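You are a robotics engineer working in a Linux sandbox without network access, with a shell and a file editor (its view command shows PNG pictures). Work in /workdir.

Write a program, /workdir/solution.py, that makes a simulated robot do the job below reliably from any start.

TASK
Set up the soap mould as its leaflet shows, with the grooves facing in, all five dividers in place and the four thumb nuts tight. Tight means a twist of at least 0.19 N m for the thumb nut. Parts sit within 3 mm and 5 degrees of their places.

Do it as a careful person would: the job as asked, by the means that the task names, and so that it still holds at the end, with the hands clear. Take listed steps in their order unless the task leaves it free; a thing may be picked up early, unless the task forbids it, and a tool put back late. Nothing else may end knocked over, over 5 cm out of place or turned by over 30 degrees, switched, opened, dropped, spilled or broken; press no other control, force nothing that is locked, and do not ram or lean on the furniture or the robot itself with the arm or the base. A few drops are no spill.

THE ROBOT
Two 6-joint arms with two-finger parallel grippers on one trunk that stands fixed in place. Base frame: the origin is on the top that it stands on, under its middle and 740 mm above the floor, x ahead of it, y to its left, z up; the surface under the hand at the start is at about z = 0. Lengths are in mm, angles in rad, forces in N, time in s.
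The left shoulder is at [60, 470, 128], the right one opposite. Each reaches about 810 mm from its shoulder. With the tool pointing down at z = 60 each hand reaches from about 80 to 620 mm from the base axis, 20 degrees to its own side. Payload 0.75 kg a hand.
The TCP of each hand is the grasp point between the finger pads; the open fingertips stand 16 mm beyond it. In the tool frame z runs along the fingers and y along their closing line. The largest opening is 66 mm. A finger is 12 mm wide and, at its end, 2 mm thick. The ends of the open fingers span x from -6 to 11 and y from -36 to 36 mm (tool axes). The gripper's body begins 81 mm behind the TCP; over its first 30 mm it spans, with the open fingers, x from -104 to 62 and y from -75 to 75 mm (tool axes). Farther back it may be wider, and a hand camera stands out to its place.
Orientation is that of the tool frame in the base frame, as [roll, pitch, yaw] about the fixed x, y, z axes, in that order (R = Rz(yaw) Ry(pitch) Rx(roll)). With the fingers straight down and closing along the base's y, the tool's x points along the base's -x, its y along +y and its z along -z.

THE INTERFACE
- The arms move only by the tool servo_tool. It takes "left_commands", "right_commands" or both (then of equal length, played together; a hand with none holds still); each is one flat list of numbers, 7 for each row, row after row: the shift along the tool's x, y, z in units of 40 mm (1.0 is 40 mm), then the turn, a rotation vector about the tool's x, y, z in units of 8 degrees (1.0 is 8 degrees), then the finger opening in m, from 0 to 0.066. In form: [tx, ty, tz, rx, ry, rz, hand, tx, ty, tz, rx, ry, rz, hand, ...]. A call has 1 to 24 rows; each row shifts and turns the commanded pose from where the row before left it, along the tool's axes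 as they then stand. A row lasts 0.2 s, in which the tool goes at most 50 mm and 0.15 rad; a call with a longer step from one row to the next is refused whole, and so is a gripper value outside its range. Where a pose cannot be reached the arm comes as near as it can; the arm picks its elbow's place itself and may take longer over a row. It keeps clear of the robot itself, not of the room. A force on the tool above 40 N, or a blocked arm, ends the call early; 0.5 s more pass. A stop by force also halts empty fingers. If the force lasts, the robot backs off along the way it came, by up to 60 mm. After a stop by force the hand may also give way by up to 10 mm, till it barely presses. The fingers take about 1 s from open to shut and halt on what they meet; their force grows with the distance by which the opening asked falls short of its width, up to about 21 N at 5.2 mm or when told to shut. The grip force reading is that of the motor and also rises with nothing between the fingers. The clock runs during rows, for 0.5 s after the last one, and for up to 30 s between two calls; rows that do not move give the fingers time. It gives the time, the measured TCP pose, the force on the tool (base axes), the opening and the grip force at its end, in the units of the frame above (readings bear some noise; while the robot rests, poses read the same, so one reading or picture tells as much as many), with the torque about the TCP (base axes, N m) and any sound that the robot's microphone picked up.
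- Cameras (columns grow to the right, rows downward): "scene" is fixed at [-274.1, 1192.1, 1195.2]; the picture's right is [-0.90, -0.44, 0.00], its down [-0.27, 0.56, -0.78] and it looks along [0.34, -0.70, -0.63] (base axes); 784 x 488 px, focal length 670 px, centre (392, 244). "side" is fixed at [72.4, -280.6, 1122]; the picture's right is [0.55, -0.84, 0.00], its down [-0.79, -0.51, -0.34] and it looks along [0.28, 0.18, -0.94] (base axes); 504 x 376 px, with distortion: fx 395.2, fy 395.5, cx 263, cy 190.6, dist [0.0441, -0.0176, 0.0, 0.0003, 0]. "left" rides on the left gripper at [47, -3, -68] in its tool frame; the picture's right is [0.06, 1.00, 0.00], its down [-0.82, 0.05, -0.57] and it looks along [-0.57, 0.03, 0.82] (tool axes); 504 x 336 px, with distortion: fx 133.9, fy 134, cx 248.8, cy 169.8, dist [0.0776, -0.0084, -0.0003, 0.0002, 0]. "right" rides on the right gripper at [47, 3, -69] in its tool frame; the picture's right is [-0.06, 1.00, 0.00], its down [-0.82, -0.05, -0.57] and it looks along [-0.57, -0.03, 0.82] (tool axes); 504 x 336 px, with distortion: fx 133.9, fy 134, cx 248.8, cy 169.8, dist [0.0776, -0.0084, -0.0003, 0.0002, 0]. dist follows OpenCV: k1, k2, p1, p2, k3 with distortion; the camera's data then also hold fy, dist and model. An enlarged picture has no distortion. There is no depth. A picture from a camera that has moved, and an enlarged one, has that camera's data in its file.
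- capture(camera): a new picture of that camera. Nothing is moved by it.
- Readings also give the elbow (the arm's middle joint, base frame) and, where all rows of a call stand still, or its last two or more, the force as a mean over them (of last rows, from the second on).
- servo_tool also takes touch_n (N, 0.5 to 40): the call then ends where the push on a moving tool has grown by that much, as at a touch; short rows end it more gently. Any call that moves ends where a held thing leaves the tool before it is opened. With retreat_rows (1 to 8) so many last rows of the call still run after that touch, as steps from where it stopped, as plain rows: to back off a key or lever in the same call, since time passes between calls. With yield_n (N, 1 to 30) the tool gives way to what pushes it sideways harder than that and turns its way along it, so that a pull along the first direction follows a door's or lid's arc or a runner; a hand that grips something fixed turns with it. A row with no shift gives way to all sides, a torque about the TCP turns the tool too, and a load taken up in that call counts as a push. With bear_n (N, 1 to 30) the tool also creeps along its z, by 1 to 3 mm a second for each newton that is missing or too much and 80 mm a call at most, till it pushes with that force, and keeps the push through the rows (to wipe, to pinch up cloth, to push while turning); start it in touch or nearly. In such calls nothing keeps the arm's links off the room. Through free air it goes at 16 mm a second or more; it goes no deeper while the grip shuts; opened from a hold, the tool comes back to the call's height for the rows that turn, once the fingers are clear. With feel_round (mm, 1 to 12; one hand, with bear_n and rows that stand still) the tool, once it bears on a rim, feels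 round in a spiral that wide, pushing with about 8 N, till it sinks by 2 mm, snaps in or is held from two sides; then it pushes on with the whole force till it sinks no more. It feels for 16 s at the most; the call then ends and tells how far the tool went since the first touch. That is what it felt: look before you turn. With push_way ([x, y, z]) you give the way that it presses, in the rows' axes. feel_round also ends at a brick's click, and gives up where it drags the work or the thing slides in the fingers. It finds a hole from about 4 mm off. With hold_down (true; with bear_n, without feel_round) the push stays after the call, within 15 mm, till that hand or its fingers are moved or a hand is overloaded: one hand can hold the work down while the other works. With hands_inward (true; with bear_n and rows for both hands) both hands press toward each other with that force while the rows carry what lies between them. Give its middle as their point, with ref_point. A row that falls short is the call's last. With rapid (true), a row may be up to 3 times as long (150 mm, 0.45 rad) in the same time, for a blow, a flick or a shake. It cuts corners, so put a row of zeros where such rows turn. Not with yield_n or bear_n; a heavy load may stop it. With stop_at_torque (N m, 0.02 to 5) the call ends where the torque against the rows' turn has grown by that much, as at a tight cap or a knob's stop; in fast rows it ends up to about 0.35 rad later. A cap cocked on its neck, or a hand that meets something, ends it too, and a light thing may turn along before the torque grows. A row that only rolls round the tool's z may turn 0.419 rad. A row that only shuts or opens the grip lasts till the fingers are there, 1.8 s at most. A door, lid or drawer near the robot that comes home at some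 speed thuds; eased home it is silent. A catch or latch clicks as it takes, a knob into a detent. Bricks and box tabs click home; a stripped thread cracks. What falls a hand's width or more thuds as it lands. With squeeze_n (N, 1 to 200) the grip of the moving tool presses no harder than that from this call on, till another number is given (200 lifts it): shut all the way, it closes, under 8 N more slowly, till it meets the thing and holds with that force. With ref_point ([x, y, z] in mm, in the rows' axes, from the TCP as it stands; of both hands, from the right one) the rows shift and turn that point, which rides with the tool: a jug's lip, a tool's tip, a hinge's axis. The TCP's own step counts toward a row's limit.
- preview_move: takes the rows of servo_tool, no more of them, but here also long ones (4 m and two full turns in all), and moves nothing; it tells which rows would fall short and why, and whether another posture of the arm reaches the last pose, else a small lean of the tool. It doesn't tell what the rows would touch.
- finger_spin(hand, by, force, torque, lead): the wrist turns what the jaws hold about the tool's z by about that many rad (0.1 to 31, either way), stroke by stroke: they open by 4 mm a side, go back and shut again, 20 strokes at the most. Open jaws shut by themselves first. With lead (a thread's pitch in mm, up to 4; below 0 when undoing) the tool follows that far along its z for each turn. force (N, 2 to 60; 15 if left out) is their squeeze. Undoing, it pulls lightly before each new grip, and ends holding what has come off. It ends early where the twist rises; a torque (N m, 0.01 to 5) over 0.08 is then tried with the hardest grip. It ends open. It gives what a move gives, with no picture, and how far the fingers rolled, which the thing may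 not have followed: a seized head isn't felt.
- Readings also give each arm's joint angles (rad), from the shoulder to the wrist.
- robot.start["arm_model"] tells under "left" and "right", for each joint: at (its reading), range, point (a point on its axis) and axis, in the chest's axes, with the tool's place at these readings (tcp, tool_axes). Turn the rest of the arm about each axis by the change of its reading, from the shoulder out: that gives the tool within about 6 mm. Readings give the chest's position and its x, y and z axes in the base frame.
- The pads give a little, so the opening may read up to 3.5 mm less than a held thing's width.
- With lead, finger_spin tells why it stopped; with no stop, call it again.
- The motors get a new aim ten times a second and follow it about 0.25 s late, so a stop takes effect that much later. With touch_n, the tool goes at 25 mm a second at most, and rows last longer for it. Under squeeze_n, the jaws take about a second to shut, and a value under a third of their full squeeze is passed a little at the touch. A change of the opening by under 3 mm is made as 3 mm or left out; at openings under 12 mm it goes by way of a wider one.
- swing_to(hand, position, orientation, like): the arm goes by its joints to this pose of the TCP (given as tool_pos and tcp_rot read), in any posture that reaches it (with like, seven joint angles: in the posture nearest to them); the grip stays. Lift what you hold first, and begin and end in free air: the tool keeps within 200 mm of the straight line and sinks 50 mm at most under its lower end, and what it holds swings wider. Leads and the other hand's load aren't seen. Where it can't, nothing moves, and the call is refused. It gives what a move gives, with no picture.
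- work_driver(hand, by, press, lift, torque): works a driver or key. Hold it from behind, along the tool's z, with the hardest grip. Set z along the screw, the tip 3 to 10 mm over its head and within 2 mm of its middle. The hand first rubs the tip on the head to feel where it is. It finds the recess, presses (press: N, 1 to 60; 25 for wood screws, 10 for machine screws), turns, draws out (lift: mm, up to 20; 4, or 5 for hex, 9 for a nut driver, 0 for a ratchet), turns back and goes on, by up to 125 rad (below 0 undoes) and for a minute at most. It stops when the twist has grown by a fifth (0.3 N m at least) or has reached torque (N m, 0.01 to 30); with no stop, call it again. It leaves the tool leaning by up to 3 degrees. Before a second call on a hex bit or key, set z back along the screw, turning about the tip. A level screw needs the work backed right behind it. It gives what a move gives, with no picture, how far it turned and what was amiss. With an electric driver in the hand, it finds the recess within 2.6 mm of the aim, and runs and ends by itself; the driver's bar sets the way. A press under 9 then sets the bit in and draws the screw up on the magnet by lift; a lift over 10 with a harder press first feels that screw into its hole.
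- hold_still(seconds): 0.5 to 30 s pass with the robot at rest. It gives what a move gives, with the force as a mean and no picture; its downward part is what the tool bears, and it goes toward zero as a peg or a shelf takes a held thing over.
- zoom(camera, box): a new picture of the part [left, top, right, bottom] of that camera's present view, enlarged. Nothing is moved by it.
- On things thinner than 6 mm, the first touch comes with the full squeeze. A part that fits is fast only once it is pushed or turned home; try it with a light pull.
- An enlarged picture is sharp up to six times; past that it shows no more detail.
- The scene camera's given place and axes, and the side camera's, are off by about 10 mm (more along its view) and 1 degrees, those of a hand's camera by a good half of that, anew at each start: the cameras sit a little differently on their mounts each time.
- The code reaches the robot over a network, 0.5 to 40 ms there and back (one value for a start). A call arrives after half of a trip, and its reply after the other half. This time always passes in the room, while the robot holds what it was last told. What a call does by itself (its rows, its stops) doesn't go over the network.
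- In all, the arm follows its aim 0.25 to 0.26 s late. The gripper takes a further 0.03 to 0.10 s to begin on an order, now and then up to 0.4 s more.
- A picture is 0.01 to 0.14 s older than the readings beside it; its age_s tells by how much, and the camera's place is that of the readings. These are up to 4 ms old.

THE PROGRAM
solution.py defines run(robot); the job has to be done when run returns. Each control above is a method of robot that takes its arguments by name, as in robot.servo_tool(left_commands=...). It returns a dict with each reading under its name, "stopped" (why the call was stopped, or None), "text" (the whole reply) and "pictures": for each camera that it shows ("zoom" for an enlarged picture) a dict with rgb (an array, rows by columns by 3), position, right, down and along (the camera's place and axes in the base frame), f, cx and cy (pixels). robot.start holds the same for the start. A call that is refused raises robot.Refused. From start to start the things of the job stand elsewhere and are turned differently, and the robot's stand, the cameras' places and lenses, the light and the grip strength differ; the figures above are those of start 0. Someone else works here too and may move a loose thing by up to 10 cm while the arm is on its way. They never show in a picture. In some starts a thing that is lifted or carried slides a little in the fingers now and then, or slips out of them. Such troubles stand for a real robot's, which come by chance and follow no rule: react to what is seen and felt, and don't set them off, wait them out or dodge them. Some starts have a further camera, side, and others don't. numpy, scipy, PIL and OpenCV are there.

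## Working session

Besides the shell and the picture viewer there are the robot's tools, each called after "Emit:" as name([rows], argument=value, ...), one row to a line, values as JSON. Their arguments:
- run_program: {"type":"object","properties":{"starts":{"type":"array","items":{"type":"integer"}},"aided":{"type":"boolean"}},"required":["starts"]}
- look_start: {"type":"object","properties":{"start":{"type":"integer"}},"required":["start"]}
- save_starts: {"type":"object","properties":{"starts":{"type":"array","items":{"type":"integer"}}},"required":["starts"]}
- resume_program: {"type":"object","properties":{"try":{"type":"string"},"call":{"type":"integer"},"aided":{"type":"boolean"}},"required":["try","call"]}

Start 0 reads:
clock: 0.0
left_tool_pos: [346.4, 64.0, 222.7]
left_tcp_rot: [3.122, -0.012, 3.135]
left_wrist_force: [0.2, -0.6, 0.7]
left_moment: [-0.02, 0.01, 0.0]
left_width: 66.0
left_finger_force: 0.1
left_joint angles: [0.956, 0.562, 0.0, 0.766, 0.0, 1.836, 0.949]
left_elbow: [181.1, 298.1, 349.8]
right_tool_pos: [278.6, -218.4, 303.9]
right_tcp_rot: [-3.128, -0.012, -3.138]
right_wrist_force: [0.3, -0.3, -0.3]
right_moment: [0.0, -0.01, 0.0]
right_width: 66.0
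right_finger_force: 0.2
right_joint angles: [0.855, -0.044, 0.0, 1.368, 0.0, 1.838, 0.852]
right_elbow: [90.9, -435.1, 430.0]
chest position: [-0.0, -0.1, 128.1]
chest axes: [[1.0, 0.0004, 0.0], [-0.0004, 1.0, 0.0], [0.0, 0.0, 1.0]]
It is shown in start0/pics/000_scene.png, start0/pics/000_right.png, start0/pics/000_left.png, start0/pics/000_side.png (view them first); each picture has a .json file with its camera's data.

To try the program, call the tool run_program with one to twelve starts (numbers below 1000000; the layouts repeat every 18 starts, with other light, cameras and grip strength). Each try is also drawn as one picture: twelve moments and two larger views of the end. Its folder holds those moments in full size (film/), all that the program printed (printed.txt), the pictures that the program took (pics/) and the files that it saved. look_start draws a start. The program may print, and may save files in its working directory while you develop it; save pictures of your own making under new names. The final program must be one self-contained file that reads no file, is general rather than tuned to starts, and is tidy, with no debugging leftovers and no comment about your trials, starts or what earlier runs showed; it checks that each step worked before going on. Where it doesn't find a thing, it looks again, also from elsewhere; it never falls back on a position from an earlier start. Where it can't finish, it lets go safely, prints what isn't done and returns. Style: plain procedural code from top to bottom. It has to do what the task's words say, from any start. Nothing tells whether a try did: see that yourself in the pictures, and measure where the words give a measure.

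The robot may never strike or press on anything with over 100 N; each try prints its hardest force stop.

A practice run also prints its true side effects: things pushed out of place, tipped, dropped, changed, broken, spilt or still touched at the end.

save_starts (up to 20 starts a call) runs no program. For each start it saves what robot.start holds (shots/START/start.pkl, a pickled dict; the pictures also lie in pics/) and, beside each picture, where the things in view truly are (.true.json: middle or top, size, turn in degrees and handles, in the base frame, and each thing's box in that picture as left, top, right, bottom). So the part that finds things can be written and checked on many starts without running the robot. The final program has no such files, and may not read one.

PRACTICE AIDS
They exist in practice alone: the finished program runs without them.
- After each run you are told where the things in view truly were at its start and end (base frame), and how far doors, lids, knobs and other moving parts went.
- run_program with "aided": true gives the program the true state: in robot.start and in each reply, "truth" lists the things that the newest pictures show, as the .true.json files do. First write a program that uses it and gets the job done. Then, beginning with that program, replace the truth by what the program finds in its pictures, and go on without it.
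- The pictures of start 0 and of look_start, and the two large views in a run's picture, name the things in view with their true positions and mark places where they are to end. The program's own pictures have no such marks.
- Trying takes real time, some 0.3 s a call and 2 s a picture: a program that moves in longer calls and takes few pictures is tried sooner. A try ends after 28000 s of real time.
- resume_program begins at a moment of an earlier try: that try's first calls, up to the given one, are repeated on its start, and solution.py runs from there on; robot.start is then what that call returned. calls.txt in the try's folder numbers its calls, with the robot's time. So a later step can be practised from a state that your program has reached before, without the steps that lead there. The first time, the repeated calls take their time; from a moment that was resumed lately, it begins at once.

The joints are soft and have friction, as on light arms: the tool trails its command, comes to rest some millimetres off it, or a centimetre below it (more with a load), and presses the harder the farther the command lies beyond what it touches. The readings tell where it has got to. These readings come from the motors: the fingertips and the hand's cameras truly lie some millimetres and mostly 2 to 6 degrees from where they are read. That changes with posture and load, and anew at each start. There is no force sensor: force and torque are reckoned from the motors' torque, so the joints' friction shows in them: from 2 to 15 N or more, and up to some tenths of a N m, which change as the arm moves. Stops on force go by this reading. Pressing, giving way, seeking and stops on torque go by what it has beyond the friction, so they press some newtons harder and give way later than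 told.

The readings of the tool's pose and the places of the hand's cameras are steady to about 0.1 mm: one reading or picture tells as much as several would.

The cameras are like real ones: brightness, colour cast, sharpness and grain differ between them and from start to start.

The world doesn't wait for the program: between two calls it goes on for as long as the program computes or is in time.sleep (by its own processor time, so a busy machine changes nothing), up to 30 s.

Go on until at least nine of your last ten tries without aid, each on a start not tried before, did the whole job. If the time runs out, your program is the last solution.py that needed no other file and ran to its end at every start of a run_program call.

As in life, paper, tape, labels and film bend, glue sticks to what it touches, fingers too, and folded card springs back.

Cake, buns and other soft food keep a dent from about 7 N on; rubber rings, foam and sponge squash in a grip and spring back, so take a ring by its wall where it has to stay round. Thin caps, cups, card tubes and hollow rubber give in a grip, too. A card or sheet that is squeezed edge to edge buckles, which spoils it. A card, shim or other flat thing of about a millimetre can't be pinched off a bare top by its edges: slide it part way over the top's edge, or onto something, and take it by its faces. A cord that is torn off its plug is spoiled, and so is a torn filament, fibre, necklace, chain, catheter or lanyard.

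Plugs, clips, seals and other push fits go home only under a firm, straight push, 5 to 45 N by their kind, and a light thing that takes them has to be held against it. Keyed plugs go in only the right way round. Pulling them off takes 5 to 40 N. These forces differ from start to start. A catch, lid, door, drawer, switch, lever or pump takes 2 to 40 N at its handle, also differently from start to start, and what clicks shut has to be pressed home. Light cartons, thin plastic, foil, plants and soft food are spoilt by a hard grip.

```bash
cd /workdir; ls -laR . | head -50; cat start0/pics/*.json; nproc; free -g; python3 -c "import cv2, scipy, numpy; print(cv2.__version__, scipy.__version__, numpy.__version__)"
```

```text
.:
total 16
drwxr-xr-x  4 agent agent 4096 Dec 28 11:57 .
drwxr-xr-x 22 root  root  4096 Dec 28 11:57 ..
drwxr-xr-x  2 agent agent 4096 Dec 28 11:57 pics
drwxr-xr-x  3 agent agent 4096 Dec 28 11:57 start0

./pics:
total 8
drwxr-xr-x 2 agent agent 4096 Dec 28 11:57 .
drwxr-xr-x 4 agent agent 4096 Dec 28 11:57 ..

./start0:
total 12
drwxr-xr-x 3 agent agent 4096 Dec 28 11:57 .
drwxr-xr-x 4 agent agent 4096 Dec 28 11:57 ..
drwxr-xr-x 2 agent agent 4096 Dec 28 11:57 pics

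./start0/pics:
total 1296
drwxr-xr-x 2 agent agent   4096 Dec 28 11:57 .
drwxr-xr-x 3 agent agent   4096 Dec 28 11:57 ..
-rw-r--r-- 1 agent agent    271 Jan  1  1970 000_left.json
-rw-r--r-- 1 agent agent 213245 Jan  1  1970 000_left.png
-rw-r--r-- 1 agent agent    277 Jan  1  1970 000_right.json
-rw-r--r-- 1 agent agent 284396 Jan  1  1970 000_right.png
-rw-r--r-- 1 agent agent    199 Jan  1  1970 000_scene.json
-rw-r--r-- 1 agent agent 473121 Jan  1  1970 000_scene.png
-rw-r--r-- 1 agent agent    270 Jan  1  1970 000_side.json
-rw-r--r-- 1 agent agent 321663 Jan  1  1970 000_side.png
{"position": [300.0, 59.9, 291.7], "right": [-0.0536, 0.9984, 0.0183], "down": [0.824, 0.0338, 0.5655], "along": [0.564, 0.0454, -0.8245], "f": 133.9, "cx": 248.8, "cy": 169.8, "fy": 134.0, "dist": [0.0776, -0.0084, -0.0003, 0.0002, 0], "model": "radial", "age_s": 0.023}{"position": [232.7, -214.9, 373.0], "right": [0.0552, 0.9983, -0.0163], "down": [0.8238, -0.0363, 0.5656], "along": [0.5641, -0.0446, -0.8244], "f": 133.9, "cx": 248.8, "cy": 169.8, "fy": 134.0, "dist": [0.0776, -0.0084, -0.0003, 0.0002, 0], "model": "radial", "age_s": 0.015}{"position": [-274.1, 1192.1, 1195.2], "right": [-0.9002, -0.4355, 0.0], "down": [-0.2728, 0.5639, -0.7795], "along": [0.3395, -0.7017, -0.6264], "f": 670.4, "cx": 392.0, "cy": 244.0, "age_s": 0.043}{"position": [72.4, -280.6, 1122.0], "right": [0.5451, -0.8384, 0.0], "down": [-0.7891, -0.513, -0.3378], "along": [0.2832, 0.1841, -0.9412], "f": 395.2, "cx": 263.0, "cy": 190.6, "fy": 395.5, "dist": [0.0441, -0.0176, 0.0, 0.0003, 0], "model": "radial", "age_s": 0.035}2
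               total        used        free      shared  buff/cache   available
Mem:               3           0           3           0           0           3
Swap:              0           0           0
4.12.0 1.16.1 2.3.5
```

View /workdir/start0/pics/000_scene.png

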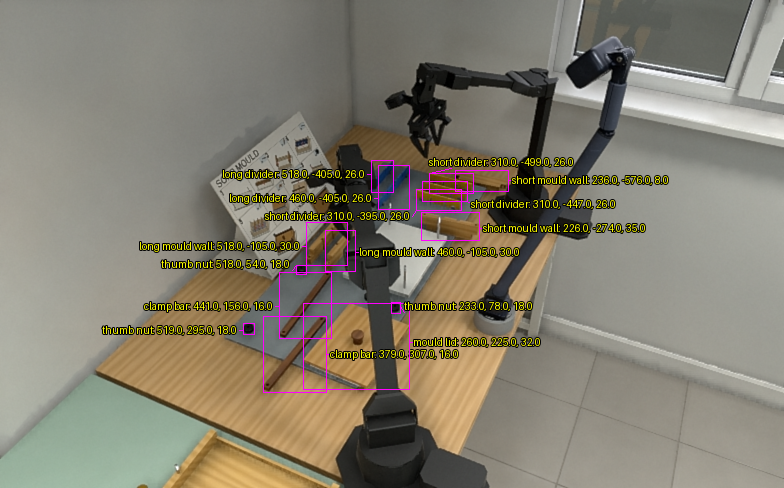

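View /workdir/start0/pics/000_right.png

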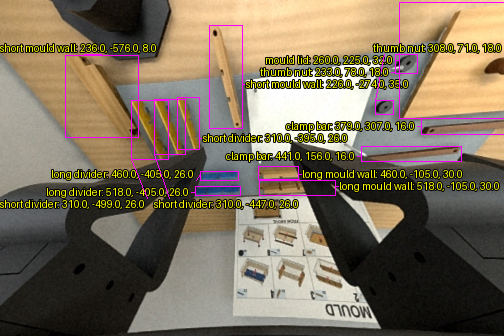

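View /workdir/start0/pics/000_left.png

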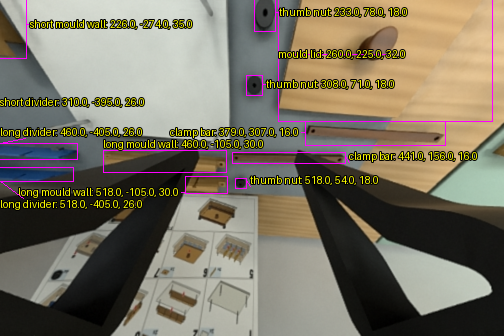

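View /workdir/start0/pics/000_side.png

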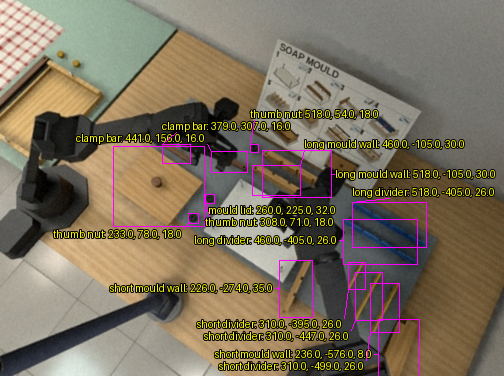

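Emit:
save_starts(starts=[0,1,2,3,4,5,6,7,8,9,10,11,12,13,14,15,16,17])

```text
shots/0: start.pkl, pics/000_scene.true.json, pics/000_right.true.json, pics/000_left.true.json, pics/000_side.true.json
shots/1: start.pkl, pics/000_scene.true.json, pics/000_right.true.json, pics/000_left.true.json, pics/000_side.true.json
shots/2: start.pkl, pics/000_scene.true.json, pics/000_right.true.json, pics/000_left.true.json, pics/000_side.true.json
shots/3: start.pkl, pics/000_scene.true.json, pics/000_right.true.json, pics/000_left.true.json, pics/000_side.true.json
shots/4: start.pkl, pics/000_scene.true.json, pics/000_right.true.json, pics/000_left.true.json, pics/000_side.true.json
shots/5: start.pkl, pics/000_scene.true.json, pics/000_right.true.json, pics/000_left.true.json, pics/000_side.true.json
shots/6: start.pkl, pics/000_scene.true.json, pics/000_right.true.json, pics/000_left.true.json, pics/000_side.true.json
shots/7: start.pkl, pics/000_scene.true.json, pics/000_right.true.json, pics/000_left.true.json, pics/000_side.true.json
shots/8: start.pkl, pics/000_scene.true.json, pics/000_right.true.json, pics/000_left.true.json, pics/000_side.true.json
shots/9: start.pkl, pics/000_scene.true.json, pics/000_right.true.json, pics/000_left.true.json, pics/000_side.true.json
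shots/10: start.pkl, pics/000_scene.true.json, pics/000_right.true.json, pics/000_left.true.json, pics/000_side.true.json
shots/11: start.pkl, pics/000_scene.true.json, pics/000_right.true.json, pics/000_left.true.json, pics/000_side.true.json
shots/12: start.pkl, pics/000_scene.true.json, pics/000_right.true.json, pics/000_left.true.json, pics/000_side.true.json
shots/13: start.pkl, pics/000_scene.true.json, pics/000_right.true.json, pics/000_left.true.json, pics/000_side.true.json
shots/14: start.pkl, pics/000_scene.true.json, pics/000_right.true.json, pics/000_left.true.json, pics/000_side.true.json
shots/15: start.pkl, pics/000_scene.true.json, pics/000_right.true.json, pics/000_left.true.json, pics/000_side.true.json
shots/16: start.pkl, pics/000_scene.true.json, pics/000_right.true.json, pics/000_left.true.json, pics/000_side.true.json
shots/17: start.pkl, pics/000_scene.true.json, pics/000_right.true.json, pics/000_left.true.json, pics/000_side.true.json
```

```bash
cd /workdir; ls -R shots | head -40; cat shots/0/pics/*scene*.true.json
```

```text
shots:
0
1
10
11
12
13
14
15
16
17
2
3
4
5
6
7
8
9

shots/0:
pics
start.pkl

shots/0/pics:
000_left.json
000_left.png
000_left.true.json
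000_right.json
000_right.png
000_right.true.json
000_scene.json
000_scene.png
000_scene.true.json
000_side.json
000_side.png
000_side.true.json

shots/1:
pics
{"time_s": 0.0, "things": [{"name": "long mould wall", "centre": [460.0, -105.0, 30.0], "size": [244.0, 16.0, 40.0], "yaw": -90.0, "tilt": 0, "foot_top_z": [10.0, 50.0], "box": [325, 230, 355, 271]}, {"name": "short mould wall", "centre": [226.0, -274.0, 35.0], "size": [166.0, 16.0, 50.0], "yaw": -174.0, "tilt": 0, "foot_top_z": [10.0, 60.0], "box": [421, 212, 479, 240]}, {"name": "long divider", "centre": [460.0, -405.0, 26.0], "size": [222.0, 4.0, 32.0], "yaw": -90.0, "tilt": 0, "foot_top_z": [10.0, 42.0], "box": [378, 165, 409, 209]}, {"name": "clamp bar", "centre": [441.0, 156.0, 16.0], "size": [244.0, 16.0, 12.0], "yaw": -87.0, "tilt": 0, "foot_top_z": [10.0, 22.0], "box": [279, 272, 331, 338]}, {"name": "long mould wall", "centre": [518.0, -105.0, 30.0], "size": [244.0, 16.0, 40.0], "yaw": 90.0, "tilt": 0, "foot_top_z": [10.0, 50.0], "box": [306, 222, 347, 265]}, {"name": "short mould wall", "centre": [236.0, -576.0, 8.0], "size": [166.0, 16.0, 50.0], "yaw": -175.0, "tilt": 90, "foot_top_z": [0.0, 16.0], "box": [455, 170, 508, 191]}, {"name": "long divider", "centre": [518.0, -405.0, 26.0], "size": [222.0, 4.0, 32.0], "yaw": -90.0, "tilt": 0, "foot_top_z": [10.0, 42.0], "box": [371, 160, 393, 192]}, {"name": "clamp bar", "centre": [379.0, 307.0, 16.0], "size": [244.0, 16.0, 12.0], "yaw": 89.0, "tilt": 0, "foot_top_z": [10.0, 22.0], "box": [263, 316, 326, 392]}, {"name": "short divider", "centre": [310.0, -395.0, 26.0], "size": [144.0, 4.0, 32.0], "yaw": 0.0, "tilt": 0, "foot_top_z": [10.0, 42.0], "box": [416, 189, 461, 210]}, {"name": "short divider", "centre": [310.0, -447.0, 26.0], "size": [144.0, 4.0, 32.0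], "yaw": 0.0, "tilt": 0, "foot_top_z": [10.0, 42.0], "box": [422, 181, 467, 201]}, {"name": "short divider", "centre": [310.0, -499.0, 26.0], "size": [144.0, 4.0, 32.0], "yaw": 0.0, "tilt": 0, "foot_top_z": [10.0, 42.0], "box": [429, 173, 473, 193]}, {"name": "mould lid", "centre": [260.0, 225.0, 32.0], "size": [210.0, 166.0, 43.0], "yaw": 88.0, "tilt": 0, "foot_top_z": [10.0, 53.0], "box": [303, 303, 409, 389]}, {"name": "thumb nut", "centre": [519.0, 295.0, 18.0], "size": [26.0, 26.0, 16.0], "yaw": 31.0, "tilt": 0, "foot_top_z": [10.0, 26.0], "box": [243, 323, 254, 334]}, {"name": "thumb nut", "centre": [308.0, 71.0, 18.0], "size": [26.0, 26.0, 16.0], "yaw": -155.0, "tilt": 0, "foot_top_z": [10.0, 26.0]}, {"name": "thumb nut", "centre": [233.0, 78.0, 18.0], "size": [26.0, 26.0, 16.0], "yaw": -133.0, "tilt": 0, "foot_top_z": [10.0, 26.0], "box": [391, 302, 400, 313]}, {"name": "thumb nut", "centre": [518.0, 54.0, 18.0], "size": [26.0, 26.0, 16.0], "yaw": 85.0, "tilt": 0, "foot_top_z": [10.0, 26.0], "box": [296, 265, 306, 274]}]}
```

```bash
cd /workdir; mkdir -p v; cat > mont.py <<'E'
import sys
from PIL import Image, ImageDraw
def mont(files,out,cols=2,scale=1.0,labels=True):
    ims=[Image.open(f).convert('RGB') for f in files]
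    ims=[i.resize((int(i.width*scale),int(i.height*scale)),Image.LANCZOS) for i in ims]
    w=max(i.width for i in ims);h=max(i.height for i in ims)
    rows=(len(ims)+cols-1)//cols
    M=Image.new('RGB',(w*cols,h*rows))
    for k,i in enumerate(ims):
        M.paste(i,((k%cols)*w,(k//cols)*h))
        if labels: ImageDraw.Draw(M).text(((k%cols)*w+3,(k//cols)*h+3),files[k][-40:],fill=(255,0,0))
    M.save(out)
if __name__=='__main__':
    mont(sys.argv[4:],sys.argv[1],int(sys.argv[2]),float(sys.argv[3]))
E
python3 mont.py v/a.png 2 1 shots/{0,1,2,3,4,5}/pics/000_scene.png
python3 - <<'E'
import pickle,json
s=pickle.load(open('shots/0/start.pkl','rb'))
for k,v in s.items():
    if k!='pictures': print(k,':',v)
for i in range(18):
    s=pickle.load(open(f'shots/{i}/start.pkl','rb'))
    print(i,list(s['pictures']),s['left_tool_pos'],s['right_tool_pos'],s['pictures']['scene']['position'],s['pictures'].get('side',{}).get('position'))
E
```

```text
stopped : None
text : clock: 0.0
left_tool_pos: [346.4, 64.0, 222.7]
left_tcp_rot: [3.122, -0.012, 3.135]
left_wrist_force: [0.2, -0.6, 0.7]
left_moment: [-0.02, 0.01, 0.0]
left_width: 66.0
left_finger_force: 0.1
left_joint angles: [0.956, 0.562, 0.0, 0.766, 0.0, 1.836, 0.949]
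left_elbow: [181.1, 298.1, 349.8]
right_tool_pos: [278.6, -218.4, 303.9]
right_tcp_rot: [-3.128, -0.012, -3.138]
right_wrist_force: [0.3, -0.3, -0.3]
right_moment: [0.0, -0.01, 0.0]
right_width: 66.0
right_finger_force: 0.2
right_joint angles: [0.855, -0.044, 0.0, 1.368, 0.0, 1.838, 0.852]
right_elbow: [90.9, -435.1, 430.0]
chest position: [-0.0, -0.1, 128.1]
chest axes: [[1.0, 0.0004, 0.0], [-0.0004, 1.0, 0.0], [0.0, 0.0, 1.0]]
clock : 0.0
left_tool_pos : [346.4, 64.0, 222.7]
left_tcp_rot : [3.122, -0.012, 3.135]
left_wrist_force : [0.2, -0.6, 0.7]
left_moment : [-0.02, 0.01, 0.0]
left_width : 66.0
left_finger_force : 0.1
left_joint angles : [0.956, 0.562, 0.0, 0.766, 0.0, 1.836, 0.949]
left_elbow : [181.1, 298.1, 349.8]
right_tool_pos : [278.6, -218.4, 303.9]
right_tcp_rot : [-3.128, -0.012, -3.138]
right_wrist_force : [0.3, -0.3, -0.3]
right_moment : [0.0, -0.01, 0.0]
right_width : 66.0
right_finger_force : 0.2
right_joint angles : [0.855, -0.044, 0.0, 1.368, 0.0, 1.838, 0.852]
right_elbow : [90.9, -435.1, 430.0]
chest position : [-0.0, -0.1, 128.1]
chest axes : [[1.0, 0.0004, 0.0], [-0.0004, 1.0, 0.0], [0.0, 0.0, 1.0]]
arm_model : {'left': {'at': [0.95644, 0.562, 0.0, 0.76585, 0.00035, 1.83678, 0.94876], 'range': [[-3.05433, 3.05433], [-1.81514, 1.22173], [0.0, 0.0], [0.03491, 3.10669], [-3.05433, 3.05433], [-1.8326, 2.19911], [-3.05433, 3.05433]], 'point': [[60.0, 470.0, -48.0], [60.0, 470.0, 0.0], [60.0, 470.0, 0.0], [181.2, 298.2, 222.2], [293.1, 139.6, 270.3], [349.0, 60.3, 294.4], [347.6, 62.2, 189.6]], 'axis': [[0.0, 0.0, -1.0], [0.8171, 0.5764, 0.0], [0.0, 0.0, 0.0], [0.8171, 0.5764, 0.0], [-0.5595, 0.7931, -0.2407], [0.8172, 0.5764, -0.0003], [0.0134, -0.0186, 0.9997]], 'slides': [False, False, False, False, False, False, False], 'tcp': [346.4, 64.0, 94.7], 'tool_axes':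 [[-0.9999, 0.0068, 0.0128], [0.007, 0.9998, 0.0185], [-0.0126, 0.0186, -0.9997]]}, 'right': {'at': [0.85539, -0.04398, 0.0, 1.36851, 0.0007, 1.83731, 0.85102], 'range': [[-3.05433, 3.05433], [-1.81514, 1.22173], [0.0, 0.0], [0.03491, 3.10669], [-3.05433, 3.05433], [-1.8326, 2.19911], [-3.05433, 3.05433]], 'point': [[60.0, -470.0, -48.0], [60.0, -470.0, 0.0], [60.0, -470.0, 0.0], [90.4, -435.1, 302.4], [217.6, -288.7, 351.1], [281.2, -215.5, 375.5], [279.8, -217.0, 270.8]], 'axis': [[0.0, 0.0, 1.0], [-0.7548, 0.656, 0.0], [0.0, 0.0, 0.0], [-0.7548, 0.656, 0.0], [0.6362, 0.732, 0.2439], [-0.7549, 0.6558, 0.0007], [-0.0137, -0.0148, -0.9998]], 'slides': [False, False, False, False, False, False, False], 'tcp': [278.6, -218.4, 175.8], 'tool_axes': [[-0.9999, -0.0036, 0.013], [-0.0037, 0.9999, -0.0147], [-0.0129, -0.0148, -0.9998]]}}
0 ['scene', 'right', 'left', 'side'] [346.4, 64.0, 222.7] [278.6, -218.4, 303.9] [-274.1 1192.1 1195.2] [  72.4 -280.6 1122. ]
1 ['scene', 'right', 'left', 'side'] [299.7, 188.7, 258.8] [273.3, -90.1, 274.6] [ 20.4 447.8 930.7] [ 535.8 -305.7 1403. ]
2 ['scene', 'right', 'left', 'side'] [352.0, 225.9, 224.3] [339.5, -91.6, 222.6] [-442.8 1131.  1288.3] [ 113.6  -59.4 1127. ]
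3 ['scene', 'right', 'left', 'side'] [324.8, 138.2, 223.8] [334.0, -109.0, 223.1] [ -52.4  714.4 1282.1] [  19.1  117.2 1155.8]
4 ['scene', 'right', 'left', 'side'] [340.3, 92.2, 223.4] [313.0, -165.0, 278.7] [ 579.5  784.  1112.9] [  93.   147.3 1067. ]
5 ['scene', 'right', 'left', 'side'] [335.2, 109.7, 223.4] [354.8, -220.4, 224.2] [103.7 578.2 873.7] [ -63.8   24.6 1435.6]
6 ['scene', 'right', 'left', 'side'] [297.2, 192.2, 279.5] [323.4, -139.1, 223.6] [-210.3  955.1 1513.1] [ -19.7  145.8 1442.1]
7 ['scene', 'right', 'left', 'side'] [334.4, 111.6, 223.0] [302.5, -182.9, 259.5] [105.9 534.2 940.2] [ -31.4  170.3 1433.5]
8 ['scene', 'right', 'left', 'side'] [328.7, 129.5, 255.0] [339.8, -89.6, 222.8] [607.6 574.2 932.5] [  90.7  -20.4 1125.5]
9 ['scene', 'right', 'left', 'side'] [336.1, 107.4, 223.4] [364.7, -203.6, 224.2] [125.5 452.7 946.4] [ 658.1 -161.6 1064.1]
10 ['scene', 'right', 'left', 'side'] [295.8, 193.8, 293.7] [339.9, -89.3, 223.2] [ 649.8 -434.2  944.2] [  -2.8  -32.5 1439.5]
11 ['scene', 'right', 'left', 'side'] [380.5, 252.4, 224.7] [344.3, -71.5, 222.1] [631.2 801.2 661.9] [ -31.5  318.6 1393.4]
12 ['scene', 'right', 'left', 'side'] [318.3, 153.5, 224.0] [332.0, -117.1, 262.1] [-504.2 1103.1 1163. ] [ 402.6   62.1 1115.5]
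13 ['scene', 'right', 'left', 'side'] [300.8, 186.8, 280.5] [334.6, -108.0, 223.2] [ 521.2 1140.3  855.3] [ -72.7  321.3 1394.1]
14 ['scene', 'right', 'left', 'side'] [305.9, 177.8, 266.9] [339.8, -90.3, 222.8] [640.8 605.  846.2] [ -57.7  331.4 1384.4]
15 ['scene', 'right', 'left', 'side'] [312.5, 166.7, 270.6] [338.1, -97.9, 223.1] [422.  884.5 718.7] [  49.9  172.6 1126. ]
16 ['scene', 'right', 'left', 'side'] [342.1, 86.8, 222.4] [329.9, -256.9, 281.7] [ 80.8 462.9 947.6] [ 604.9 -334.6 1065.3]
17 ['scene', 'right', 'left', 'side'] [343.6, 77.2, 222.4] [281.0, -215.7, 313.4] [ 471.   767.4 1159.9] [  83.8  -20.8 1141.7]
```

View /workdir/v/a.png

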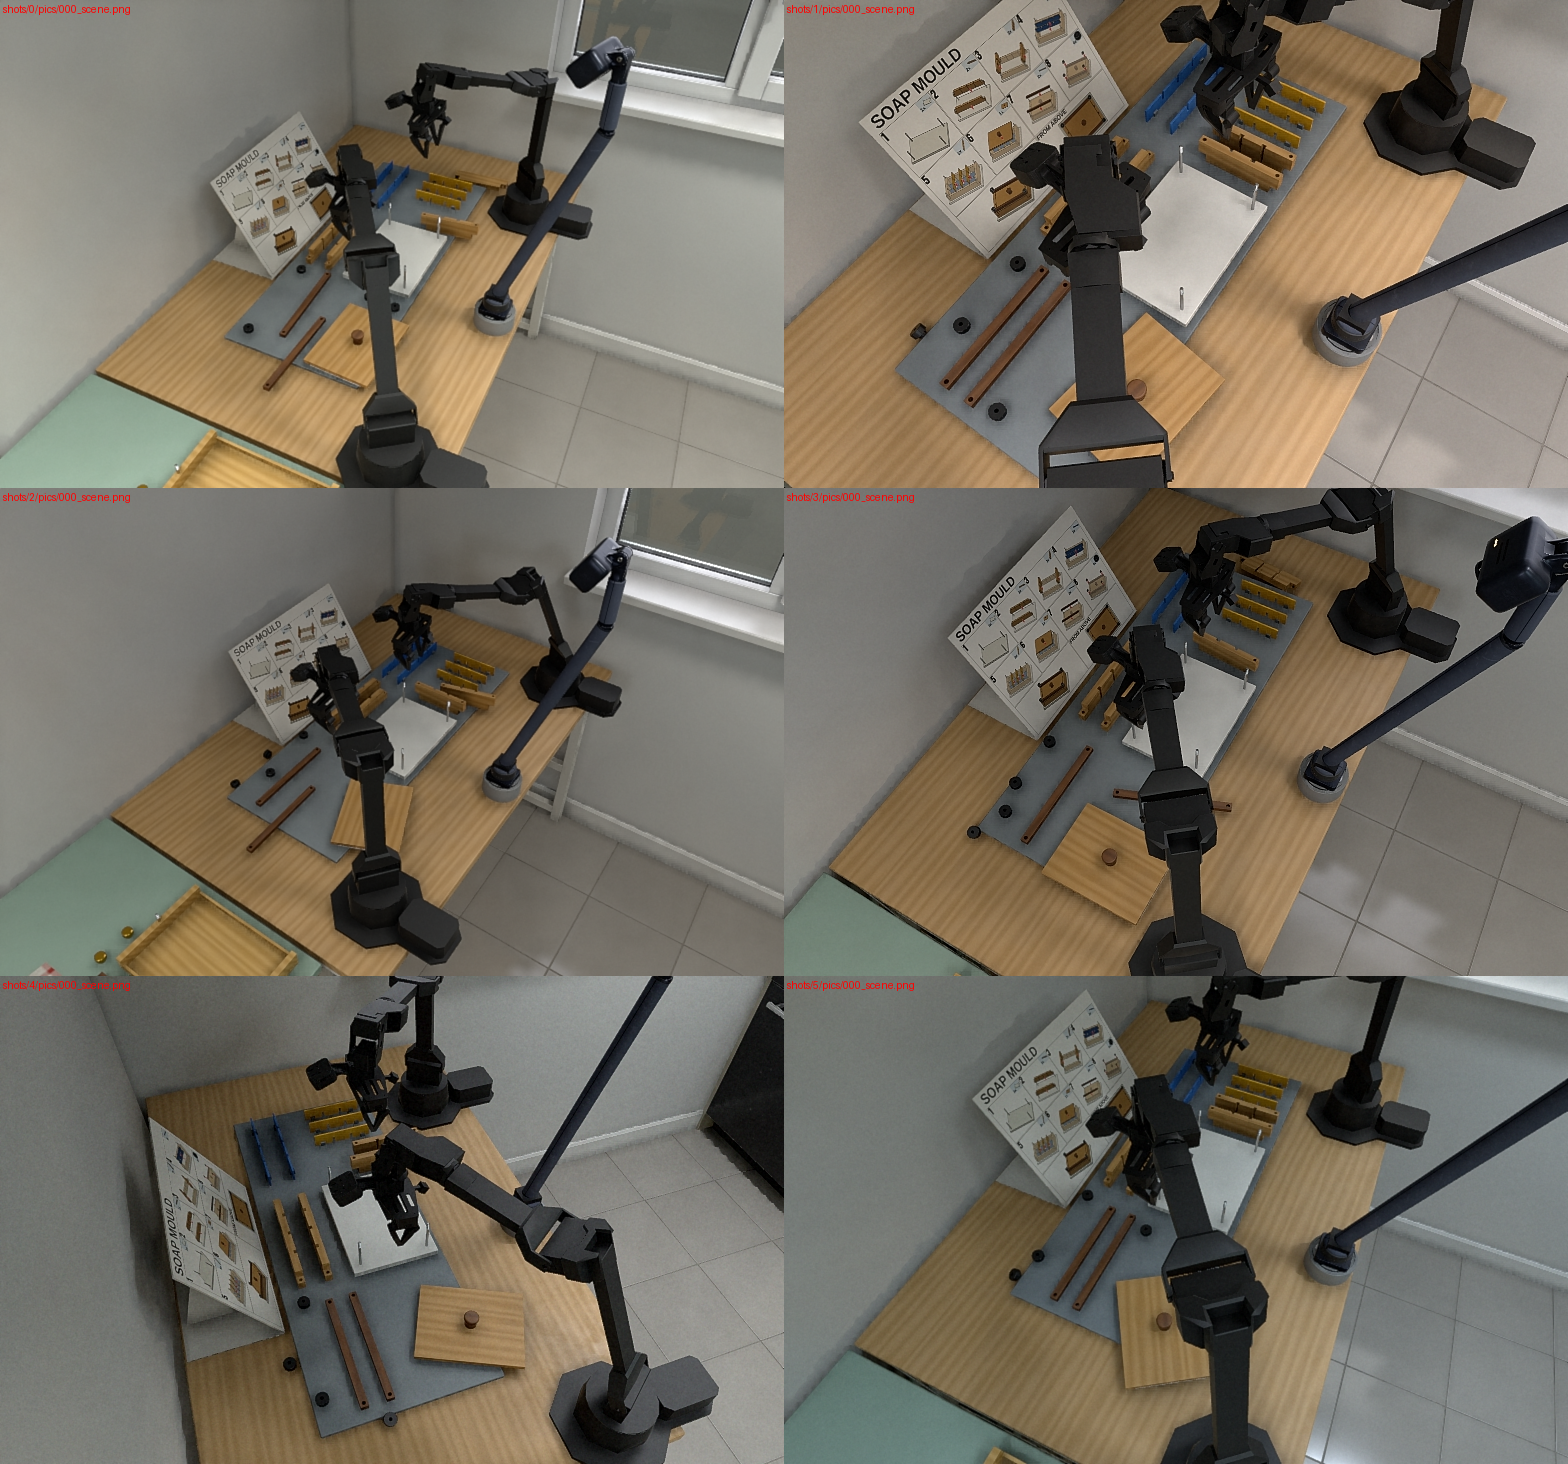

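```bash
cd /workdir; python3 - <<'E'
import json,glob
for i in range(18):
    T={}
    for f in glob.glob(f'shots/{i}/pics/*.true.json'):
        for t in json.load(open(f))['things']:
            T[(t['name'],tuple(t['centre']))]=t
    print('== start',i,len(T))
    names=sorted(set(k[0] for k in T))
    for n in names:
        print('  ',n, ' | '.join(f"{[int(c) for c in t['centre']]} y{t['yaw']:.0f} t{t['tilt']}" for k,t in sorted(T.items()) if k[0]==n), [t['size'] for k,t in T.items() if k[0]==n][0])
E
cat > solution.py <<'E'
import numpy as np
from PIL import Image
def run(robot):
    print(robot.start.keys())
    print(robot.start.get('truth'))
    for k,b in enumerate([[70,0,350,260],[70,60,230,220],[190,0,350,160],[130,100,290,260],[320,100,500,340],[380,20,560,200],[330,30,440,140],[100,240,330,430]]):
        r=robot.zoom(camera='scene',box=b)
        print(r['text'], {a:(v if a!='rgb' else v.shape) for a,v in r['pictures']['zoom'].items()})
    r=robot.zoom(camera='left',box=[100,50,400,250])
    print(r['text'], {a:(v if a!='rgb' else v.shape) for a,v in r['pictures']['zoom'].items()})
    r=robot.zoom(camera='left',box=[0,0,504,336])
    print(r['text'], {a:(v if a!='rgb' else v.shape) for a,v in r['pictures']['zoom'].items()})
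    r=robot.capture(camera='left')
    print(r['text'], r.keys())
E
```

```text
== start 0 16
   clamp bar [379, 307, 16] y89 t0 | [441, 156, 16] y-87 t0 [244.0, 16.0, 12.0]
   long divider [460, -405, 26] y-90 t0 | [518, -405, 26] y-90 t0 [222.0, 4.0, 32.0]
   long mould wall [460, -105, 30] y-90 t0 | [518, -105, 30] y90 t0 [244.0, 16.0, 40.0]
   mould lid [260, 225, 32] y88 t0 [210.0, 166.0, 43.0]
   short divider [310, -499, 26] y0 t0 | [310, -447, 26] y0 t0 | [310, -395, 26] y0 t0 [144.0, 4.0, 32.0]
   short mould wall [226, -274, 35] y-174 t0 | [236, -576, 8] y-175 t90 [166.0, 16.0, 50.0]
   thumb nut [233, 78, 18] y-133 t0 | [308, 71, 18] y-155 t0 | [518, 54, 18] y85 t0 | [519, 295, 18] y31 t0 [26.0, 26.0, 16.0]
== start 1 16
   clamp bar [425, 290, 16] y-90 t0 | [475, 290, 16] y-90 t0 [244.0, 16.0, 12.0]
   long divider [460, -305, 26] y-90 t0 | [518, -305, 26] y-90 t0 [222.0, 4.0, 32.0]
   long mould wall [460, -5, 30] y-90 t0 | [518, -5, 30] y90 t0 [244.0, 16.0, 40.0]
   mould lid [218, 261, 32] y81 t0 [210.0, 166.0, 43.0]
   short divider [310, -399, 26] y0 t0 | [310, -347, 26] y0 t0 | [310, -295, 26] y0 t0 [144.0, 4.0, 32.0]
   short mould wall [303, -233, 35] y0 t0 | [303, -183, 35] y-180 t0 [166.0, 16.0, 50.0]
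   thumb nut [379, 396, 18] y-141 t0 | [518, 188, 18] y-109 t0 | [520, 323, 18] y71 t0 | [575, 368, 11] y-16 t46 [26.0, 26.0, 16.0]
== start 2 16
   clamp bar [395, 409, 16] y91 t0 | [475, 290, 16] y-90 t0 [244.0, 16.0, 12.0]
   long divider [460, -305, 26] y-90 t0 | [518, -305, 26] y-90 t0 [222.0, 4.0, 32.0]
   long mould wall [460, -5, 30] y-90 t0 | [508, -34, 30] y-91 t0 [244.0, 16.0, 40.0]
   mould lid [212, 275, 32] y-66 t0 [210.0, 166.0, 43.0]
   short divider [310, -399, 26] y0 t0 | [310, -347, 26] y0 t0 | [310, -295, 26] y0 t0 [144.0, 4.0, 32.0]
   short mould wall [241, -237, 35] y-166 t0 | [303, -183, 35] y-180 t0 [166.0, 16.0, 50.0]
   thumb nut [522, 313, 18] y75 t0 | [544, 151, 18] y138 t0 | [576, 390, 10] y161 t18 | [578, 262, 13] y-91 t90 [26.0, 26.0, 16.0]
== start 3 16
   clamp bar [248, 194, 16] y-159 t0 | [461, 293, 16] y-90 t0 [244.0, 16.0, 12.0]
   long divider [460, -305, 26] y-90 t0 | [518, -305, 26] y-90 t0 [222.0, 4.0, 32.0]
   long mould wall [460, -5, 30] y-90 t0 | [518, -5, 30] y90 t0 [244.0, 16.0, 40.0]
   mould lid [288, 367, 32] y-180 t0 [210.0, 166.0, 43.0]
   short divider [310, -399, 26] y0 t0 | [310, -347, 26] y0 t0 | [310, -295, 26] y0 t0 [144.0, 4.0, 32.0]
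   short mould wall [319, -183, 35] y176 t0 | [345, -479, 13] y-7 t102 [166.0, 16.0, 50.0]
   thumb nut [530, 380, 18] y-90 t0 | [545, 202, 18] y-176 t0 | [550, 318, 18] y127 t0 | [562, 445, 10] y163 t20 [26.0, 26.0, 16.0]
== start 4 16
   clamp bar [425, 190, 16] y-90 t0 | [475, 190, 16] y-90 t0 [244.0, 16.0, 12.0]
   long divider [460, -405, 26] y-90 t0 | [518, -405, 26] y-90 t0 [222.0, 4.0, 32.0]
   long mould wall [460, -105, 30] y-90 t0 | [518, -105, 30] y90 t0 [244.0, 16.0, 40.0]
   mould lid [227, 219, 32] y155 t0 [210.0, 166.0, 43.0]
   short divider [310, -499, 26] y0 t0 | [310, -447, 26] y0 t0 | [310, -395, 26] y0 t0 [144.0, 4.0, 32.0]
   short mould wall [220, -318, 35] y-1 t0 | [240, -271, 35] y0 t0 [166.0, 16.0, 50.0]
   thumb nut [439, 345, 10] y26 t20 | [525, 59, 18] y125 t0 | [544, 272, 18] y11 t0 | [583, 179, 8] y46 t0 [26.0, 26.0, 16.0]
== start 5 16
   clamp bar [425, 190, 16] y-90 t0 | [475, 190, 16] y-90 t0 [244.0, 16.0, 12.0]
   long divider [460, -405, 26] y-90 t0 | [518, -405, 26] y-90 t0 [222.0, 4.0, 32.0]
   long mould wall [460, -105, 30] y-90 t0 | [518, -105, 30] y90 t0 [244.0, 16.0, 40.0]
   mould lid [253, 274, 32] y123 t0 [210.0, 166.0, 43.0]
   short divider [310, -499, 26] y0 t0 | [310, -447, 26] y0 t0 | [310, -395, 26] y0 t0 [144.0, 4.0, 32.0]
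   short mould wall [303, -333, 35] y0 t0 | [303, -283, 35] y-180 t0 [166.0, 16.0, 50.0]
   thumb nut [380, 93, 18] y170 t0 | [542, 63, 18] y159 t0 | [555, 243, 18] y-73 t0 | [577, 296, 11] y111 t40 [26.0, 26.0, 16.0]
== start 6 16
   clamp bar [425, 290, 16] y-90 t0 | [475, 290, 16] y-90 t0 [244.0, 16.0, 12.0]
   long divider [460, -305, 26] y-90 t0 | [518, -305, 26] y-90 t0 [222.0, 4.0, 32.0]
   long mould wall [460, -5, 30] y-90 t0 | [518, -5, 30] y90 t0 [244.0, 16.0, 40.0]
   mould lid [218, 284, 32] y59 t0 [210.0, 166.0, 43.0]
   short divider [310, -399, 26] y0 t0 | [310, -347, 26] y0 t0 | [310, -295, 26] y0 t0 [144.0, 4.0, 32.0]
   short mould wall [303, -233, 35] y0 t0 | [303, -183, 35] y-180 t0 [166.0, 16.0, 50.0]
   thumb nut [532, 387, 18] y136 t0 | [546, 176, 18] y-150 t0 | [546, 282, 18] y20 t0 | [552, 444, 12] y38 t49 [26.0, 26.0, 16.0]
== start 7 16
   clamp bar [425, 240, 16] y-90 t0 | [475, 240, 16] y-90 t0 [244.0, 16.0, 12.0]
   long divider [460, -355, 26] y-90 t0 | [518, -355, 26] y-90 t0 [222.0, 4.0, 32.0]
   long mould wall [460, -55, 30] y-90 t0 | [536, -43, 30] y88 t0 [244.0, 16.0, 40.0]
   mould lid [262, 303, 32] y-114 t0 [210.0, 166.0, 43.0]
   short divider [310, -449, 26] y0 t0 | [310, -397, 26] y0 t0 | [310, -345, 26] y0 t0 [144.0, 4.0, 32.0]
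   short mould wall [303, -283, 35] y0 t0 | [303, -233, 35] y-180 t0 [166.0, 16.0, 50.0]
   thumb nut [302, 138, 18] y157 t0 | [513, 292, 18] y26 t0 | [530, 150, 18] y-90 t0 | [557, 201, 18] y100 t0 [26.0, 26.0, 16.0]
== start 8 16
   clamp bar [425, 290, 16] y-90 t0 | [475, 290, 16] y-90 t0 [244.0, 16.0, 12.0]
   long divider [460, -305, 26] y-90 t0 | [518, -305, 26] y-90 t0 [222.0, 4.0, 32.0]
   long mould wall [460, -5, 30] y-90 t0 | [496, -15, 30] y89 t0 [244.0, 16.0, 40.0]
   mould lid [259, 317, 32] y-131 t0 [210.0, 166.0, 43.0]
   short divider [310, -399, 26] y0 t0 | [310, -347, 26] y0 t0 | [310, -295, 26] y0 t0 [144.0, 4.0, 32.0]
   short mould wall [303, -183, 35] y180 t0 | [342, -255, 35] y2 t0 [166.0, 16.0, 50.0]
   thumb nut [530, 260, 18] y-90 t0 | [538, 114, 18] y-176 t0 | [563, 316, 18] y3 t0 | [564, 459, 8] y-106 t0 [26.0, 26.0, 16.0]
== start 9 16
   clamp bar [425, 190, 16] y-90 t0 | [475, 190, 16] y-90 t0 [244.0, 16.0, 12.0]
   long divider [460, -405, 26] y-90 t0 | [518, -405, 26] y-90 t0 [222.0, 4.0, 32.0]
   long mould wall [460, -105, 30] y-90 t0 | [518, -105, 30] y90 t0 [244.0, 16.0, 40.0]
   mould lid [237, 180, 32] y149 t0 [210.0, 166.0, 43.0]
   short divider [310, -499, 26] y0 t0 | [310, -447, 26] y0 t0 | [310, -395, 26] y0 t0 [144.0, 4.0, 32.0]
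   short mould wall [211, -387, 35] y-87 t0 | [303, -283, 35] y-180 t0 [166.0, 16.0, 50.0]
   thumb nut [426, 345, 10] y-22 t19 | [532, 73, 18] y155 t0 | [536, 265, 18] y14 t0 | [557, 326, 18] y92 t0 [26.0, 26.0, 16.0]
== start 10 16
   clamp bar [425, 290, 16] y-90 t0 | [475, 290, 16] y-90 t0 [244.0, 16.0, 12.0]
   long divider [460, -305, 26] y-90 t0 | [518, -305, 26] y-90 t0 [222.0, 4.0, 32.0]
   long mould wall [460, -5, 30] y-90 t0 | [518, -5, 30] y90 t0 [244.0, 16.0, 40.0]
   mould lid [254, 266, 32] y28 t0 [210.0, 166.0, 43.0]
   short divider [310, -399, 26] y0 t0 | [310, -347, 26] y0 t0 | [310, -295, 26] y0 t0 [144.0, 4.0, 32.0]
   short mould wall [303, -233, 35] y0 t0 | [303, -183, 35] y-180 t0 [166.0, 16.0, 50.0]
   thumb nut [459, 452, 13] y2 t90 | [543, 189, 18] y116 t0 | [545, 379, 18] y-141 t0 | [564, 258, 18] y78 t0 [26.0, 26.0, 16.0]
== start 11 16
   clamp bar [425, 340, 16] y-90 t0 | [475, 340, 16] y-90 t0 [244.0, 16.0, 12.0]
   long divider [460, -255, 26] y-90 t0 | [518, -255, 26] y-90 t0 [222.0, 4.0, 32.0]
   long mould wall [460, 45, 30] y-90 t0 | [518, 45, 30] y90 t0 [244.0, 16.0, 40.0]
   mould lid [276, 371, 32] y-18 t0 [210.0, 166.0, 43.0]
   short divider [310, -349, 26] y0 t0 | [310, -297, 26] y0 t0 | [310, -245, 26] y0 t0 [144.0, 4.0, 32.0]
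   short mould wall [303, -133, 35] y180 t0 | [351, -188, 35] y6 t0 [166.0, 16.0, 50.0]
   thumb nut [530, 250, 18] y-90 t0 | [530, 370, 18] y-90 t0 | [551, 460, 18] y-151 t0 | [576, 322, 10] y179 t18 [26.0, 26.0, 16.0]
== start 12 16
   clamp bar [437, 316, 16] y93 t0 | [475, 290, 16] y-90 t0 [244.0, 16.0, 12.0]
   long divider [460, -305, 26] y-90 t0 | [518, -305, 26] y-90 t0 [222.0, 4.0, 32.0]
   long mould wall [460, -5, 30] y-90 t0 | [522, 18, 30] y-103 t0 [244.0, 16.0, 40.0]
   mould lid [272, 307, 32] y101 t0 [210.0, 166.0, 43.0]
   short divider [310, -399, 26] y0 t0 | [310, -347, 26] y0 t0 | [310, -295, 26] y0 t0 [144.0, 4.0, 32.0]
   short mould wall [275, -184, 35] y-1 t0 | [303, -233, 35] y0 t0 [166.0, 16.0, 50.0]
   thumb nut [523, 431, 18] y8 t0 | [530, 200, 18] y-90 t0 | [530, 320, 18] y-90 t0 | [580, 281, 8] y98 t0 [26.0, 26.0, 16.0]
== start 13 16
   clamp bar [425, 290, 16] y-90 t0 | [475, 290, 16] y-90 t0 [244.0, 16.0, 12.0]
   long divider [460, -305, 26] y-90 t0 | [518, -305, 26] y-90 t0 [222.0, 4.0, 32.0]
   long mould wall [465, -51, 30] y95 t0 | [518, -5, 30] y90 t0 [244.0, 16.0, 40.0]
   mould lid [269, 366, 32] y67 t0 [210.0, 166.0, 43.0]
   short divider [310, -399, 26] y0 t0 | [310, -347, 26] y0 t0 | [310, -295, 26] y0 t0 [144.0, 4.0, 32.0]
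   short mould wall [303, -183, 35] y180 t0 | [338, -249, 35] y7 t0 [166.0, 16.0, 50.0]
   thumb nut [441, 451, 11] y-157 t40 | [484, 444, 12] y-6 t53 | [530, 200, 18] y-90 t0 | [580, 353, 8] y146 t0 [26.0, 26.0, 16.0]
== start 14 16
   clamp bar [382, 288, 16] y-100 t0 | [475, 290, 16] y-90 t0 [244.0, 16.0, 12.0]
   long divider [460, -305, 26] y-90 t0 | [518, -305, 26] y-90 t0 [222.0, 4.0, 32.0]
   long mould wall [460, -5, 30] y-90 t0 | [518, -5, 30] y90 t0 [244.0, 16.0, 40.0]
   mould lid [207, 300, 32] y-159 t0 [210.0, 166.0, 43.0]
   short divider [310, -399, 26] y0 t0 | [310, -347, 26] y0 t0 | [310, -295, 26] y0 t0 [144.0, 4.0, 32.0]
   short mould wall [303, -233, 35] y0 t0 | [303, -183, 35] y-180 t0 [166.0, 16.0, 50.0]
   thumb nut [519, 173, 18] y-144 t0 | [519, 379, 18] y-117 t0 | [530, 260, 18] y-90 t0 | [581, 399, 13] y-86 t90 [26.0, 26.0, 16.0]
== start 15 16
   clamp bar [425, 290, 16] y-90 t0 | [475, 447, 15] y-93 t4 [244.0, 16.0, 12.0]
   long divider [460, -305, 26] y-90 t0 | [518, -305, 26] y-90 t0 [222.0, 4.0, 32.0]
   long mould wall [460, -5, 30] y-90 t0 | [491, -221, 30] y-89 t0 [244.0, 16.0, 40.0]
   mould lid [252, 302, 32] y-11 t0 [210.0, 166.0, 43.0]
   short divider [310, -399, 26] y0 t0 | [310, -347, 26] y0 t0 | [310, -295, 26] y0 t0 [144.0, 4.0, 32.0]
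   short mould wall [315, -168, 35] y6 t0 | [339, -441, 35] y1 t0 [166.0, 16.0, 50.0]
   thumb nut [377, 162, 18] y147 t0 | [530, 200, 18] y-90 t0 | [530, 380, 18] y-90 t0 | [588, 259, 8] y-180 t0 [26.0, 26.0, 16.0]
== start 16 16
   clamp bar [425, 190, 16] y-90 t0 | [569, 349, 6] y-39 t0 [244.0, 16.0, 12.0]
   long divider [460, -405, 26] y-90 t0 | [518, -405, 26] y-90 t0 [222.0, 4.0, 32.0]
   long mould wall [469, -145, 30] y96 t0 | [518, -105, 30] y90 t0 [244.0, 16.0, 40.0]
   mould lid [230, 238, 32] y161 t0 [210.0, 166.0, 43.0]
   short divider [310, -499, 26] y0 t0 | [310, -447, 26] y0 t0 | [310, -395, 26] y0 t0 [144.0, 4.0, 32.0]
   short mould wall [238, -346, 35] y164 t0 | [303, -283, 35] y-180 t0 [166.0, 16.0, 50.0]
   thumb nut [470, 186, 18] y-8 t0 | [524, 59, 18] y162 t0 | [575, 144, 10] y72 t19 | [576, 227, 10] y-105 t17 [26.0, 26.0, 16.0]
== start 17 16
   clamp bar [425, 190, 16] y-90 t0 | [475, 190, 16] y-90 t0 [244.0, 16.0, 12.0]
   long divider [460, -405, 26] y-90 t0 | [518, -405, 26] y-90 t0 [222.0, 4.0, 32.0]
   long mould wall [460, -105, 30] y-90 t0 | [518, -105, 30] y90 t0 [244.0, 16.0, 40.0]
   mould lid [212, 224, 32] y1 t0 [210.0, 166.0, 43.0]
   short divider [310, -499, 26] y0 t0 | [310, -447, 26] y0 t0 | [310, -395, 26] y0 t0 [144.0, 4.0, 32.0]
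   short mould wall [303, -283, 35] y-180 t0 | [413, -581, 8] y9 t90 [166.0, 16.0, 50.0]
   thumb nut [389, 84, 18] y83 t0 | [522, 46, 18] y10 t0 | [530, 280, 18] y-90 t0 | [551, 325, 18] y85 t0 [26.0, 26.0, 16.0]
```

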